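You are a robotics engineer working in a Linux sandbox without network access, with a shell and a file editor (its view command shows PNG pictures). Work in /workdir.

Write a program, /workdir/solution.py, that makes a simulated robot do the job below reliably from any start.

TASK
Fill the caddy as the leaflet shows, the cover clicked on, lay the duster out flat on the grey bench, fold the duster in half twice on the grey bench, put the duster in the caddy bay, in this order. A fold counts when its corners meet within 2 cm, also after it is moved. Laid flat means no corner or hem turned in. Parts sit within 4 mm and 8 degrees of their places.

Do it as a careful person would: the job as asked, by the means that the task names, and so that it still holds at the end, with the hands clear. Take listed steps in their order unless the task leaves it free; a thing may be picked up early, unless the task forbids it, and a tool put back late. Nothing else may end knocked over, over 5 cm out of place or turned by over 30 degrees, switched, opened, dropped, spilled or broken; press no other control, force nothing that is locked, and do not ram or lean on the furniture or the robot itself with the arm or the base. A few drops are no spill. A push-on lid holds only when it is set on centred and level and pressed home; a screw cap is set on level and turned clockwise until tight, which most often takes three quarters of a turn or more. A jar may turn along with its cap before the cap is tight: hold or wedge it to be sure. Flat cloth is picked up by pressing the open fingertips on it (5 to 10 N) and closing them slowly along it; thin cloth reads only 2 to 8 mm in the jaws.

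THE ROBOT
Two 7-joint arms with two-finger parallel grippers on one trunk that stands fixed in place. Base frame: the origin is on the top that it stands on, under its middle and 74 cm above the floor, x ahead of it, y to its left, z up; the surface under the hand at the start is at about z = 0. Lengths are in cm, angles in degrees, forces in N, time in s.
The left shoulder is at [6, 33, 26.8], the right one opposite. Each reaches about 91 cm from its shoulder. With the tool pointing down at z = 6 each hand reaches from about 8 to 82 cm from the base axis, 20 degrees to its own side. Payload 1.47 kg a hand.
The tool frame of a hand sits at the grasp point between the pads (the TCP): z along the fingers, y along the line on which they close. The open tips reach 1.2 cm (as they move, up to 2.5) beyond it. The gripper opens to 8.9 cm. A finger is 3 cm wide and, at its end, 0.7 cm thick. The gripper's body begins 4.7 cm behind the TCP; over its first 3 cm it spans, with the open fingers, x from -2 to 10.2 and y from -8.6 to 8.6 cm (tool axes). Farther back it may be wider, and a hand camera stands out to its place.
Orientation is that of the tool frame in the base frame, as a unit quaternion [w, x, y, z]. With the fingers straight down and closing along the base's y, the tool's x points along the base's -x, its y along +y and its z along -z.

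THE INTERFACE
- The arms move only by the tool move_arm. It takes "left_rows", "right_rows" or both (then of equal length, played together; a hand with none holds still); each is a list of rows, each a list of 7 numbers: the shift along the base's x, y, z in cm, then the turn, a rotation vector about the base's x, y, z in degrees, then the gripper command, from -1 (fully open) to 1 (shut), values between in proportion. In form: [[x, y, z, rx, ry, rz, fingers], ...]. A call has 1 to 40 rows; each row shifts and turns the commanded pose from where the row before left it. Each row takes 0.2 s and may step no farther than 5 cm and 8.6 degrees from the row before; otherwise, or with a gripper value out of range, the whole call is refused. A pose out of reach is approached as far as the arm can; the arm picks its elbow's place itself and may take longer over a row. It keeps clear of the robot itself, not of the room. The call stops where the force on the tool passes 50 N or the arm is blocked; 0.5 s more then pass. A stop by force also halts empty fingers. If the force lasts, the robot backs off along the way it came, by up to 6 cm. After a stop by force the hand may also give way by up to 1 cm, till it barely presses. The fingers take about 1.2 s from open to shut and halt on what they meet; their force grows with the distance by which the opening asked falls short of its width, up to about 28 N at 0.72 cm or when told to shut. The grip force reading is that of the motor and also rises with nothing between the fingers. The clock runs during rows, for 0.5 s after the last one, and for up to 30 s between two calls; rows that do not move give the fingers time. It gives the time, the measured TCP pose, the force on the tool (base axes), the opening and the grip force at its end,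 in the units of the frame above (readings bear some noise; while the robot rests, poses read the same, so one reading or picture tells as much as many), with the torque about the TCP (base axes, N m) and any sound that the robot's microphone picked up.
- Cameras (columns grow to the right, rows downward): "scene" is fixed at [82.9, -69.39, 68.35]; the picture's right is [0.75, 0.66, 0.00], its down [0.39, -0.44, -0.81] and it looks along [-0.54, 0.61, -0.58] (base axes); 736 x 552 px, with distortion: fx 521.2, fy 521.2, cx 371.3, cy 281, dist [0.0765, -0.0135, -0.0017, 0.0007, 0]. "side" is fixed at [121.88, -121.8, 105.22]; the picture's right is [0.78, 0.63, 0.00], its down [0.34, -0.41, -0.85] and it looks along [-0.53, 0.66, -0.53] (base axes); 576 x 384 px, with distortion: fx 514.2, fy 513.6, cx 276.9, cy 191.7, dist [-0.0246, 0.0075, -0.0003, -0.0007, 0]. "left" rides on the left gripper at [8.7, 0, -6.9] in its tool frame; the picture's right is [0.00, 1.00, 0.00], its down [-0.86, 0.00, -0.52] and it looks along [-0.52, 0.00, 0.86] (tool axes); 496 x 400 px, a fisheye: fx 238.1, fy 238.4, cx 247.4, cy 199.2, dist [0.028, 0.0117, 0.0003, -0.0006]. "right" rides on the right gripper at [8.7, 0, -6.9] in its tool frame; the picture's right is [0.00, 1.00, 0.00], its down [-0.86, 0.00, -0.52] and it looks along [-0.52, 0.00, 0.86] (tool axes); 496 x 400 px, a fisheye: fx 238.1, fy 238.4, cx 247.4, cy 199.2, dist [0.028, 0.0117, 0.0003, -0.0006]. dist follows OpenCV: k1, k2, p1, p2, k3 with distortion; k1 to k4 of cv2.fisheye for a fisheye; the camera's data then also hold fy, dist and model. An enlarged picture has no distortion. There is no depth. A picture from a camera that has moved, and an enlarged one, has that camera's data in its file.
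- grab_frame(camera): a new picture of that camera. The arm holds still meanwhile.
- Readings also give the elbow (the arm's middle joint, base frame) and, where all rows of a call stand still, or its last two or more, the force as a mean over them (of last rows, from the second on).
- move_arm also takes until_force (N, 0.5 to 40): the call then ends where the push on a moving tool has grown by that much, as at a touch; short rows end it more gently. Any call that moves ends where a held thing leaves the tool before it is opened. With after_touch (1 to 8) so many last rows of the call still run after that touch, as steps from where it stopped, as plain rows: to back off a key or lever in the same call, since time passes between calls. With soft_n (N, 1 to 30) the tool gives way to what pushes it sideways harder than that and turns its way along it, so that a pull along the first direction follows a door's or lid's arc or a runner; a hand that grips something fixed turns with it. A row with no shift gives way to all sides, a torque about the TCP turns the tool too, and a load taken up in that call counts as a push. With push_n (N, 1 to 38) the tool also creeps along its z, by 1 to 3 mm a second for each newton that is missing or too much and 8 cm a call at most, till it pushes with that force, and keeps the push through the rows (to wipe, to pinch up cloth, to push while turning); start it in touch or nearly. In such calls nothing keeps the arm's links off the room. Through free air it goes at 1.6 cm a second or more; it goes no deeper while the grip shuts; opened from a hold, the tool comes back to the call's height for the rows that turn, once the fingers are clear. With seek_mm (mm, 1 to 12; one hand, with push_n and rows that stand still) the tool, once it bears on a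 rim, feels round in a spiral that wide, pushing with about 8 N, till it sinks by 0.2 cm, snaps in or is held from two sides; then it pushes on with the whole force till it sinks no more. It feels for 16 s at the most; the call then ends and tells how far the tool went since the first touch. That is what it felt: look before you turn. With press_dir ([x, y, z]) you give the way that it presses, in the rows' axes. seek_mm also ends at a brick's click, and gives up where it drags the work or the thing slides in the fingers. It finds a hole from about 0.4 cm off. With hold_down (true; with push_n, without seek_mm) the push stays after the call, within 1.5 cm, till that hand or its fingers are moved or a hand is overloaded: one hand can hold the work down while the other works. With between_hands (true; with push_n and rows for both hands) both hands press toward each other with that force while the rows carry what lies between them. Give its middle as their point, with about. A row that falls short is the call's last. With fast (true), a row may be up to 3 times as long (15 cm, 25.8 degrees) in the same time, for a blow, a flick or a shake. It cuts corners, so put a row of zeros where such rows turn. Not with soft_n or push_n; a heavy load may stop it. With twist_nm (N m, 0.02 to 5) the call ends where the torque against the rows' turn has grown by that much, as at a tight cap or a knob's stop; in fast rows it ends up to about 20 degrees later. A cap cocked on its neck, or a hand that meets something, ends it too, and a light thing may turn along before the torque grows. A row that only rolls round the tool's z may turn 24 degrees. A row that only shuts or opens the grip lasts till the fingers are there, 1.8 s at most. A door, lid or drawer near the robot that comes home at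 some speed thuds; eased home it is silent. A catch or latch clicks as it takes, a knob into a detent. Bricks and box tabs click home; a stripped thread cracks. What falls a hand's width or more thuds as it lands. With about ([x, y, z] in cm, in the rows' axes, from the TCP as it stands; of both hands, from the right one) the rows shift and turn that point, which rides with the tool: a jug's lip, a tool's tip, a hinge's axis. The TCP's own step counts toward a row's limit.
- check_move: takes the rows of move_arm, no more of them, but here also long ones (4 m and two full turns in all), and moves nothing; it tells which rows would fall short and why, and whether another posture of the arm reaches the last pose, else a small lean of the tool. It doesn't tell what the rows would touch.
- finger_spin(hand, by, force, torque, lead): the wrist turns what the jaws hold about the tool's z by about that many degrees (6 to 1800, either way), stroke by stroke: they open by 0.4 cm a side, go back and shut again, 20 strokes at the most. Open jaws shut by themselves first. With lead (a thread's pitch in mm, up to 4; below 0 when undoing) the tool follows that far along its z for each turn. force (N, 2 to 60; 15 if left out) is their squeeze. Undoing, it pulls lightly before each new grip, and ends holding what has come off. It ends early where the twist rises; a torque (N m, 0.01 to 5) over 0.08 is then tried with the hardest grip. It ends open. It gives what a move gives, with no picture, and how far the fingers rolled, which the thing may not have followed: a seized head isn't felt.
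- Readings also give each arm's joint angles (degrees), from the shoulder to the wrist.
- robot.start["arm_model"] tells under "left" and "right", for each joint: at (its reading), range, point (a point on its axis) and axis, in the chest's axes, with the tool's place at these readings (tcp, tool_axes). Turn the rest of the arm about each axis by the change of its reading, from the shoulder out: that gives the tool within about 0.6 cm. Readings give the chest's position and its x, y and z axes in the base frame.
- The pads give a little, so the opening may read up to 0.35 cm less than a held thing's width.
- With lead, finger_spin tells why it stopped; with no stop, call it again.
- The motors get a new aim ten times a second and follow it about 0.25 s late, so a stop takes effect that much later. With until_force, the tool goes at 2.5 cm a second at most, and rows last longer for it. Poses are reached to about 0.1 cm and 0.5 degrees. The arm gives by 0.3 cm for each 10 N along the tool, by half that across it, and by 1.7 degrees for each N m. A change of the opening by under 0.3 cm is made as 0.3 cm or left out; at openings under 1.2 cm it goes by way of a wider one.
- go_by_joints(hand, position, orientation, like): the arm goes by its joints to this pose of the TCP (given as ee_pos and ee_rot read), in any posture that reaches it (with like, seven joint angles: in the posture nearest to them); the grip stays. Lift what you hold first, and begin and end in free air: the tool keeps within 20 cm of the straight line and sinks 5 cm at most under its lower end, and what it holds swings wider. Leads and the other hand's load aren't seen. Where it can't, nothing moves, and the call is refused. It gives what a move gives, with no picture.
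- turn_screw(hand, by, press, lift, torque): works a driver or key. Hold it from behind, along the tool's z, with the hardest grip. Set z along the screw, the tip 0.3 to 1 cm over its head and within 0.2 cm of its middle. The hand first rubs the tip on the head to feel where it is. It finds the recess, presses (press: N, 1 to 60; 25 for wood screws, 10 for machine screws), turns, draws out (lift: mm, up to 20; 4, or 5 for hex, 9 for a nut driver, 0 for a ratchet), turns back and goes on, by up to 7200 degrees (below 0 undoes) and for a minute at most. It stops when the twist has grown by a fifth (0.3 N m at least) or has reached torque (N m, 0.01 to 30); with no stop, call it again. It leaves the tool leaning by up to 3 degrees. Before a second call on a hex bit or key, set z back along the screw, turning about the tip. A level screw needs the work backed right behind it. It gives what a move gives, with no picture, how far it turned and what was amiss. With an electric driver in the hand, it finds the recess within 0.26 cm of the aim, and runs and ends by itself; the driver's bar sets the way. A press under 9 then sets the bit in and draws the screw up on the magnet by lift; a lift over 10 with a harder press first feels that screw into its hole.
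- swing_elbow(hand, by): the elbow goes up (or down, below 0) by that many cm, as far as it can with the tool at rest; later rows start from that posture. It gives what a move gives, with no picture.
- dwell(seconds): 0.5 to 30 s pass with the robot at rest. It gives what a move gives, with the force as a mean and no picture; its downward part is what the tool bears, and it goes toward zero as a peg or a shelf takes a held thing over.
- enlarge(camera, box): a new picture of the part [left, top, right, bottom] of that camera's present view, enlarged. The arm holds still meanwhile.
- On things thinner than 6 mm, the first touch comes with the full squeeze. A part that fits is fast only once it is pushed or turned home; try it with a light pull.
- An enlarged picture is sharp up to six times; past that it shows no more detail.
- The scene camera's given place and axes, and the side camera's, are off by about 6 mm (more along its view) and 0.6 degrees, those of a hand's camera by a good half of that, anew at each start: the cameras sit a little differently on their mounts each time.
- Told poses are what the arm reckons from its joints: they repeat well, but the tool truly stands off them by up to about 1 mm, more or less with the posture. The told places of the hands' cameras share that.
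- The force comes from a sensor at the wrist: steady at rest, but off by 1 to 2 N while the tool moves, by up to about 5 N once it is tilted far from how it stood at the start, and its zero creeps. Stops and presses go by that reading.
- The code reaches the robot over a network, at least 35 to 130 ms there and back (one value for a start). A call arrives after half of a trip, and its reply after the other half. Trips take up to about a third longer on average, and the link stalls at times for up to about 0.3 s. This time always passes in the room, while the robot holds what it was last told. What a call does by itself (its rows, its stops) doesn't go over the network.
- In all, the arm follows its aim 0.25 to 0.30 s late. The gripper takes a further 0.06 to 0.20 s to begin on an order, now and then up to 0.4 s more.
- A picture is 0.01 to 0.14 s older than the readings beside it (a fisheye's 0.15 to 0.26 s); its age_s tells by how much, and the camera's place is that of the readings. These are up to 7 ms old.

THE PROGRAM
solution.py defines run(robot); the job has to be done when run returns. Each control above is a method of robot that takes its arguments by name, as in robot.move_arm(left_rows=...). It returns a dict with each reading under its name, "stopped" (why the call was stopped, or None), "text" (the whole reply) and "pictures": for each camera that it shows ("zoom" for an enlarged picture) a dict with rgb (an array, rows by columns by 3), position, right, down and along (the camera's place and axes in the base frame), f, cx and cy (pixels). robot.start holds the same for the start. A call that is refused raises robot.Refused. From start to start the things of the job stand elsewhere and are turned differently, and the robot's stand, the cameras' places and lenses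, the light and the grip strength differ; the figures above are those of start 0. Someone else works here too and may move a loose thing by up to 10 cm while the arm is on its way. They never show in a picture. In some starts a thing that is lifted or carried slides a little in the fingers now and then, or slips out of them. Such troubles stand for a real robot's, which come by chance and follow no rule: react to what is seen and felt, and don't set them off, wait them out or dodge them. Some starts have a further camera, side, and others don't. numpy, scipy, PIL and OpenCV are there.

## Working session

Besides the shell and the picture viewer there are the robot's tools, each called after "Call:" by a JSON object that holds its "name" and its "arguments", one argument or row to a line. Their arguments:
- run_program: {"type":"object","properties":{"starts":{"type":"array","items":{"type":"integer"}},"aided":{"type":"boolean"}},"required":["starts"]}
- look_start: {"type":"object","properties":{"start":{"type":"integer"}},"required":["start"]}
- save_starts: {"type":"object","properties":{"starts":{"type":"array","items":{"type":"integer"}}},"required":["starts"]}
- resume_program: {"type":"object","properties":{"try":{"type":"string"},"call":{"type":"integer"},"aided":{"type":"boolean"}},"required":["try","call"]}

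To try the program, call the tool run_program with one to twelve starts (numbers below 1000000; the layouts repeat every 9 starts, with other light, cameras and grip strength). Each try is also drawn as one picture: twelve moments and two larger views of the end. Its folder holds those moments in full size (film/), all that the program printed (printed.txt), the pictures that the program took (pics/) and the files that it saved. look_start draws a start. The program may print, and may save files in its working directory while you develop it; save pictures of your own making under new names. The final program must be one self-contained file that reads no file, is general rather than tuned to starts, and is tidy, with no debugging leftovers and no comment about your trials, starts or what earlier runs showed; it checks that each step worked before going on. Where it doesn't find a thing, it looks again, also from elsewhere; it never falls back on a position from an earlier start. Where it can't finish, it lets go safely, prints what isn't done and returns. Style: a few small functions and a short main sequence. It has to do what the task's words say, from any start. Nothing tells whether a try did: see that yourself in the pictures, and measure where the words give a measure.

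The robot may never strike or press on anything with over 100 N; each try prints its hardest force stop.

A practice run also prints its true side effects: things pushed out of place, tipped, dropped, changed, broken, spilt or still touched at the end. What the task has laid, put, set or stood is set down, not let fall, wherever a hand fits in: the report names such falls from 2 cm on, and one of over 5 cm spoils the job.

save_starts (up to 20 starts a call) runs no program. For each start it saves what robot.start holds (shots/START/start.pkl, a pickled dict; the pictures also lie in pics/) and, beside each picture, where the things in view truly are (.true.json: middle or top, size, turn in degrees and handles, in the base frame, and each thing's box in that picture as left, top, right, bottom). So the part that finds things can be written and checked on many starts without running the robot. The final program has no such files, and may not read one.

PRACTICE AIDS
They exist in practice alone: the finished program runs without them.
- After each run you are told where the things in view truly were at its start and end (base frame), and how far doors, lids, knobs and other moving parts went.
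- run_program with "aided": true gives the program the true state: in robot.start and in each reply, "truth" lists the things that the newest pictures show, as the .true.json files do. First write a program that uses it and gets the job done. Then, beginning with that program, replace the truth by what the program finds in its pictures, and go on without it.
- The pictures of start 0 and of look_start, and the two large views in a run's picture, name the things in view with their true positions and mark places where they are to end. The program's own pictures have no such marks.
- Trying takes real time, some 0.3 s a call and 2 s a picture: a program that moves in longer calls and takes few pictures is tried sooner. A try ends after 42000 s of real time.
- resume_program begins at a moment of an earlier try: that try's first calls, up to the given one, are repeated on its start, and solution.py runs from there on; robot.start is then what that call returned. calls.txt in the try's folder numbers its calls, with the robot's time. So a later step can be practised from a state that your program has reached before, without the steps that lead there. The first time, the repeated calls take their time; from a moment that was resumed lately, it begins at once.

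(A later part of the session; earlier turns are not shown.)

View /tmp/m.png

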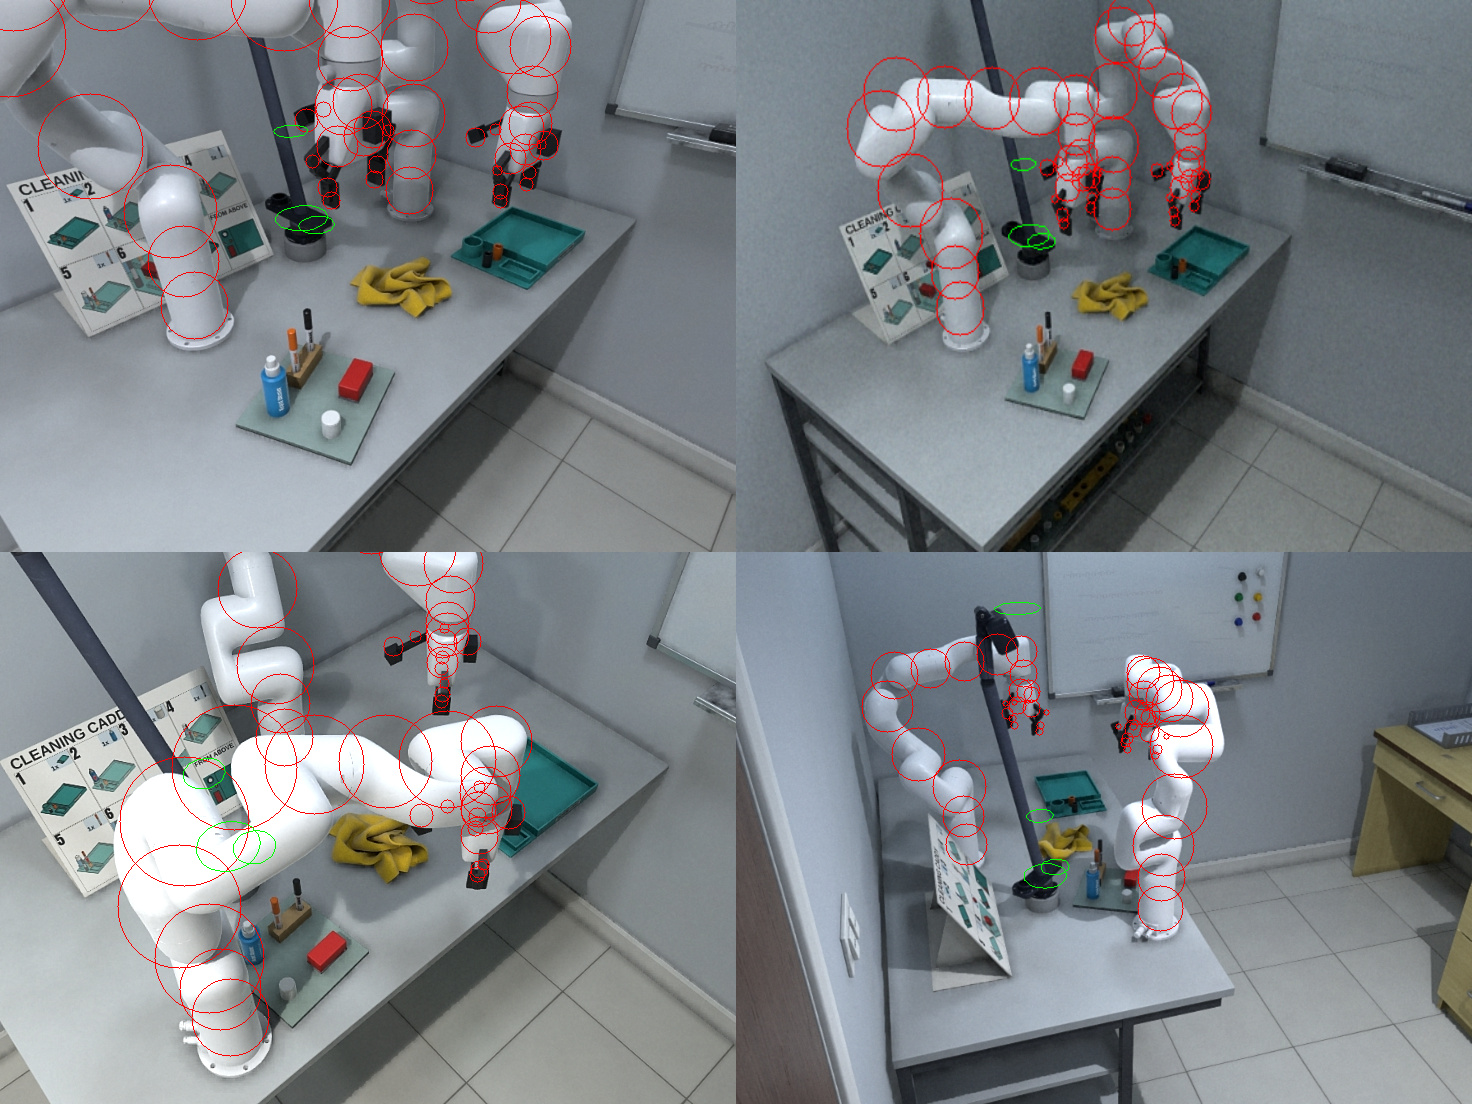

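```bash
cd /workdir && ls && ls src dev runs
```

```text
dev
last.sh
mont.py
pics
runs
shots
solution.py
src
start0
z.sh
dev:
e1.py
e10.py
e11.py
e12.py
e13.py
e14.py
e15.py
e16.py
e17.py
e18.py
e19.py
e2.py
e3.py
e4.py
e5.py
e6.py
e7.py
e8.py
e9.py
kin.py
lib0.py
vis0.py

runs:
002_start11
003_start0
003_start14
004_start0
005_start0
006_start0
007_start0
008_start0
009_start0
010_start0
011_start0
012_start0
013_start0
014_start0
015_start0
016_start0
017_start0
018_start0
019_start0
020_start0
021_start0
022_start0
023_start0
024_start0
025_start0
026_start0
027_start0
028_start0
029_start0

src:
a_base.py
b_arm.py
```

```bash
cd /workdir && cat src/a_base.py src/b_arm.py
```

```text
"""Fill the cleaning caddy, then spread, fold and stow the duster.

Lengths are in cm, angles in degrees and forces in N, all in the robot's base frame.
"""
from itertools import product

import cv2
import numpy as np
from scipy.ndimage import gaussian_filter, map_coordinates
from scipy.optimize import least_squares
from scipy.spatial.transform import Rotation

HANDS = ('left', 'right')
UP = np.array([0., 0., 1.])
OPEN = 8.9
HOVER = 20.
PARK = {'left': ((50, 48, 45), 90), 'right': ((50, -48, 45), -90)}
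# Posts are upright cylinders that the arms keep clear of: x, y, radius, top.
MAST = [(0, 0, 6, 10), (5, 0, 4, 10), (-1, 0, 3.5, 30), (-5, 0, 5, 85)]


class Setback(Exception):
    """A step didn't work; the robot looks again and retries."""


# ---------------------------------------------------------------- geometry

def unit(v):
    return np.asarray(v, float) / np.linalg.norm(v)


def heading(angle):
    return np.array([np.cos(np.radians(angle)), np.sin(np.radians(angle)), 0.])


def bearing(v):
    return np.degrees(np.arctan2(v[1], v[0]))


def at_height(p, z):
    return np.array([p[0], p[1], z], float)


def turn(axis, angle):
    return cv2.Rodrigues(np.radians(angle) * np.asarray(axis, float))[0]


def lean(toward, angle):
    """The turn that tips an upright thing toward a heading."""
    return turn(heading(toward + 90), angle)


def down(yaw, tilt=0.):
    """Tool axes with the fingers down, the camera behind the heading and the wrist tipped along it."""
    return lean(yaw, tilt) @ turn(UP, yaw) @ np.diag([-1., 1., -1.])


def tip_length(width):
    """How far the fingertips reach beyond the TCP at an opening."""
    return np.sqrt(5.5 ** 2 - (width / 2 - .9) ** 2) - 3


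def by_tips(tips, axes, width):
    """The waypoint (TCP, tool axes, opening) that puts the fingertips at a place."""
    return tips - tip_length(width) * axes[:, 2], axes, width


# ---------------------------------------------------------------- arms

class Arm:
    """Kinematics and rough shape of one arm, for many postures at once."""

    def __init__(self, model, chest):
        self.at = np.array(model['at'])
        self.range = np.array(model['range'])
        self.points = np.array(model['point']) + chest
        self.axes = np.array([unit(axis) for axis in model['axis']])
        self.tcp = np.array(model['tcp']) + chest
        self.tool = Rotation.from_matrix(np.array(model['tool_axes']).T).as_matrix()
        self.shoulder = self.points[0]

    def forward(self, q):
        """The TCP, the tool's axes, and each joint's point and axis."""
        spin, shift = np.tile(np.eye(3), (len(q), 1, 1)), np.zeros((len(q), 3))
        points, axes = [], []
        for point, axis, angle in zip(self.points, self.axes, np.radians(q - self.at).T):
            points.append(spin @ point + shift)
            axes.append(spin @ axis)
            cross = np.cross(np.eye(3), axis)
            spin = spin @ (np.eye(3) + np.multiply.outer(np.sin(angle), cross)
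                           + np.multiply.outer(1 - np.cos(angle), cross @ cross))
            shift = points[-1] - spin @ point
        return spin @ self.tcp + shift, spin @ self.tool, np.stack(points, 1), np.stack(axes, 1)

    def reach(self, q, p, axes, rounds=3, free=np.ones(7)):
        """The postures that least joint motion leads to, and by how much they miss."""
        for _ in range(rounds):
            tcp, tool, points, pivots = self.forward(q)
            gain = np.concatenate([np.cross(pivots, tcp[:, None] - points) / 30, pivots], 2) * free[:, None]
            miss = np.c_[(p - tcp) / 30, np.cross(tool, axes, axis=1).sum(2) / 2]
            step = (gain @ np.linalg.solve(gain.swapaxes(1, 2) @ gain + 1e-3 * np.eye(6), miss[..., None]))[..., 0]
            q = q + np.degrees(step / np.maximum(1, 2 * np.abs(step).max(1, keepdims=True)))
        return q, 30 * np.linalg.norm(miss, axis=1)

    def upright(self, p, axes):
        """The postures with the elbow straight up that reach these poses."""
        q = np.tile([0., 0, 0, 125, 0, 55, 0], (len(p), 1))
        q[:, 0] = bearing((p - 20 * axes[:, :, 2] - self.shoulder).T) * self.axes[0, 2]
        roll = self.forward(q)[1].swapaxes(1, 2) @ axes
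        q[:, 6] = bearing([roll[:, 0, 0] + roll[:, 1, 1], roll[:, 1, 0] - roll[:, 0, 1]])
        q[:, 6] *= np.sign(self.axes[6] @ self.tool[:, 2])
        q = self.reach(q, p, axes, 12, np.array([1, 1, 0, 1, 1, 1, 1]))[0]
        q[:, 6] = (q[:, 6] + 180) % 360 - 180
        return q

    def balls(self, q, width):
        """Balls (x, y, z, radius) that cover the fingers (the first four), the hand and the arm."""
        tcp, tool, points, axes = self.forward(q)
        knuckle, back = np.interp(width, [0, 4, OPEN], [4.4, 6.1, 7.7]), np.interp(width, [0, 4, OPEN], [4.4, 5.1, 7])
        half = [(0, width / 2 + .2, tip_length(width) - 1.4, 1.4), (0, width / 2 + .8, -2.4, 1.5),
                (0, knuckle, -back, 1), (.4, 2.6, -7.4, 2.9), (0, 1.6, -12.5, 3.9)]
        hand = np.array([(x, side * y, z, r) for x, y, z, r in half for side in (1, -1)]
                        + [(-3.7, 0, -10, 2.6), (9.2, 0, -8.3, 1.9), (5.5, 0, -10.7, 1.2), (0, 0, -18, 4.3),
                           (0, 0, -24.7, 5)])
        wrist, elbow = points[:, 5], points[:, 3]
        back = axes[:, 4] * np.sign(((elbow - wrist) * axes[:, 4]).sum(1, keepdims=True))
        links = [wrist + k * back for k in (0, 10, 20, 30)] + [elbow, (points[:, 2] + self.shoulder) / 2]
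        links += [points[:, 0] - k * UP for k in (0, 10, 20)]
        centres = np.concatenate([tcp[:, None] + hand[:, :3] @ tool.swapaxes(1, 2), np.stack(links, 1)], 1)
        return centres, np.r_[hand[:, 3], 6.5, 6, 6, 7, 7.5, 8, 8, 6.5, 6.5]

    def ease(self, q):
        """How far (in cm, roughly) a posture is from a joint's end, a stretched arm or an elbow far behind."""
        tcp, _, points, _ = self.forward(q)
        slack = np.minimum(q - self.range[:, 0], self.range[:, 1] - q).min(1)
        out, elbow = (tcp - self.shoulder)[:, :2], (points[:, 3] - self.shoulder)[:, :2]
        behind = np.linalg.norm(elbow, axis=1) * ((out * elbow).sum(1) < 0)
        return np.min([(slack - 5) / 4, (q[:, 3] - 38) / 8, (np.abs(q[:, 5]) - 8) / 4, (13.5 - behind) / 2,
                       (points[:, 3, 2] - 30) / 2], 0)


def between(start, end, share):
    """Waypoints part of the way from start to end."""
    swing = Rotation.from_matrix(end[1] @ start[1].swapaxes(-1, -2)).as_rotvec()
    return (start[0] + share * (end[0] - start[0]), Rotation.from_rotvec(share * swing).as_matrix() @ start[1],
            start[2] + share * (end[2] - start[2]))


def steps_needed(start, end, length, angle):
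    swing = Rotation.from_matrix(end[1] @ start[1].swapaxes(-1, -2)).magnitude()
    shift = np.linalg.norm(end[0] - start[0], axis=-1)
    return int(np.ceil(max(np.max(shift) / length, np.degrees(np.max(swing)) / angle, 1)))


def gap(one, other):
    """The least distance between two sets of balls."""
    (a, ra), (b, rb) = one, other
    square = (a ** 2).sum(2)[:, :, None] + (b ** 2).sum(2)[:, None] - 2 * a @ b.swapaxes(1, 2)
    return (np.sqrt(np.maximum(square, 0)) - ra[:, None] - rb).min((1, 2))


def post_gap(balls, posts):
    centres, radii = balls
    posts = np.array(posts, float)
    aside = np.linalg.norm(centres[:, :, None, :2] - posts[:, :2], axis=3) - posts[:, 2]
    above = centres[:, :, None, 2] - posts[:, 3]
    return (np.hypot(np.maximum(aside, 0), np.maximum(above, 0)) - radii[:, None]).min((1, 2))


class Rig:
    """Plans and makes the arms' moves. A stroke gives each hand that takes part a list of waypoints."""

    def __init__(self, robot):
        self.robot, self.now = robot, robot.start
        chest = np.array(robot.start['chest position'])
        self.arms = {h: Arm(robot.start['arm_model'][h], chest) for h in HANDS}
        self.asked = {h: self.width(h) for h in HANDS}
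        self.rest = {h: (np.array(p, float), down(yaw), OPEN) for h, (p, yaw) in PARK.items()}
        self.posts = {}

    def width(self, hand):
        return self.now[hand + '_grip_width']

    def pose(self, hand):
        axes = Rotation.from_quat(np.roll(self.now[hand + '_ee_rot'], -1)).as_matrix()
        return np.array(self.now[hand + '_ee_pos']), axes, self.asked[hand]

    def posture(self, hand, waypoint):
        return self.arms[hand].upright(waypoint[0][None], waypoint[1][None])

    def margins(self, strokes, ignore=()):
        """The least room that each stroke leaves; all of them use the same hands and openings."""
        paths = {h: [(np.array([s[h][k][0] for s in strokes]), np.array([s[h][k][1] for s in strokes]), way[2])
                     for k, way in enumerate(path)] for h, path in strokes[0].items()}
        posts = MAST + [post for name, post in self.posts.items() if name not in ignore]
        q = {h: self.arms[h].upright(*path[0][:2]) for h, path in paths.items()}
        balls = {h: self.arms[h].balls(self.posture(h, self.rest[h]), OPEN) for h in HANDS if h not in paths}
        least = np.full(len(strokes), np.inf)
        for k in range(len(next(iter(paths.values())))):
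            legs = {h: (path[max(k - 1, 0)], path[k]) for h, path in paths.items()}
            count = max(steps_needed(*leg, 5, 20) for leg in legs.values())
            for share in np.arange(1, count + 1) / count:
                for h, leg in legs.items():
                    p, axes, width = between(*leg, share)
                    q[h], miss = self.arms[h].reach(q[h], p, axes)
                    balls[h] = centres, radii = self.arms[h].balls(q[h], width)
                    own = gap((centres[:, :15], radii[:15]), (centres[:, -4:], radii[-4:]))
                    least = np.min([least, self.arms[h].ease(q[h]), np.where(miss > .3, -miss, np.inf), own,
                                    post_gap(balls[h], posts) - .3, 2 * ((centres[..., 2] - radii)[:, 4:].min(1) - 1)], 0)
                least = np.minimum(least, gap(balls['left'], balls['right']))
        return least

    def choose(self, options, ignore=()):
        """Of (cost, stroke, ...) options, the one that best weighs its cost against the room it leaves."""
        best, top = None, -np.inf
        for hands in {tuple(option[1]) for option in options}:
            group = [option for option in options if tuple(option[1]) == hands]
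            room = self.margins([option[1] for option in group], ignore)
            worth = np.where(room > 0, np.minimum(room, 2.5) - [option[0] for option in group], -np.inf)
            if worth.max() > top:
                best, top = group[worth.argmax()], worth.max()
        if best is None:
            raise Setback('no safe way for the arms')
        return best

    def follow(self, stroke, pace=3., **how):
        """Moves through the waypoints in straight lines, pace cm to a row. Tells why it stopped, if it did."""
        last, rows = {h: self.pose(h) for h in stroke}, {h: [] for h in stroke}
        for ways in zip(*stroke.values()):
            count = max(steps_needed(last[h], way, pace, min(8, 4 * pace)) for h, way in zip(stroke, ways))
            for h, (p, axes, width) in zip(stroke, ways):
                swing = Rotation.from_matrix(axes @ last[h][1].T).as_rotvec(degrees=True)
                rows[h] += [[*(p - last[h][0]) / count, *swing / count, w]
                            for w in np.linspace(last[h][2], width, count + 1)[1:]]
                last[h] = p, axes, width
        return self.play(rows, **how)

    def play(self, rows, **how):
        """Plays rows of shift, turn and opening."""
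        for first in range(0, len(next(iter(rows.values()))), 40):
            part = {h: np.array(rows[h][first:first + 40], float) for h in rows}
            self.asked.update({h: part[h][-1, 6] for h in part})
            self.now = self.robot.move_arm(**{h + '_rows': np.c_[r[:, :6], np.clip(1 - 2 * r[:, 6] / OPEN, -1, 1)].tolist()
                                              for h, r in part.items()}, **how)
            if self.now['stopped'] or 'out of reach' in self.now['text']:
                return self.now['stopped'] or 'out of reach'
        return None

    def move(self, stroke, pace=3.):
        """Follows a stroke through free air."""
        stopped = self.follow(stroke, pace)
        if stopped:
            raise Setback(stopped)

    def grip(self, hands, width):
        return self.play({h: [[0, 0, 0, 0, 0, 0, width]] for h in hands})

    def rise(self):
        """Lifts each hand that is still low."""
        poses = {h: self.pose(h) for h in HANDS}
        low = {h: [(at_height(p, HOVER), axes, width)] for h, (p, axes, width) in poses.items() if p[2] < HOVER - 3}
        if low:
            self.follow(low)

    def jump(self, hand, waypoint):
        """Takes an empty hand through free air to a waypoint, ending with the elbow up."""
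        like = self.posture(hand, waypoint)[0]
        if np.abs(like - self.now[hand + '_joint angles']).max() > 8 or np.linalg.norm(self.pose(hand)[0] - waypoint[0]) > .3:
            quaternion = np.roll(Rotation.from_matrix(waypoint[1]).as_quat(), 1)
            self.now = self.robot.go_by_joints(hand=hand, position=waypoint[0].tolist(),
                                               orientation=quaternion.tolist(), like=like.tolist())
            if self.now['stopped']:
                raise Setback(self.now['stopped'])

    def begin(self, stroke):
        """Brings the hands to a stroke's first waypoints and parks the one that has no part in it."""
        self.rise()
        if len(stroke) == 2:
            self.jump('left', self.rest['left'])
        for hand in sorted(HANDS[::-1], key=lambda h: h in stroke):
            self.jump(hand, stroke[hand][0] if hand in stroke else self.rest[hand])
        for hand, path in stroke.items():
            if abs(self.asked[hand] - path[0][2]) > .2:
                self.grip([hand], path[0][2])
```

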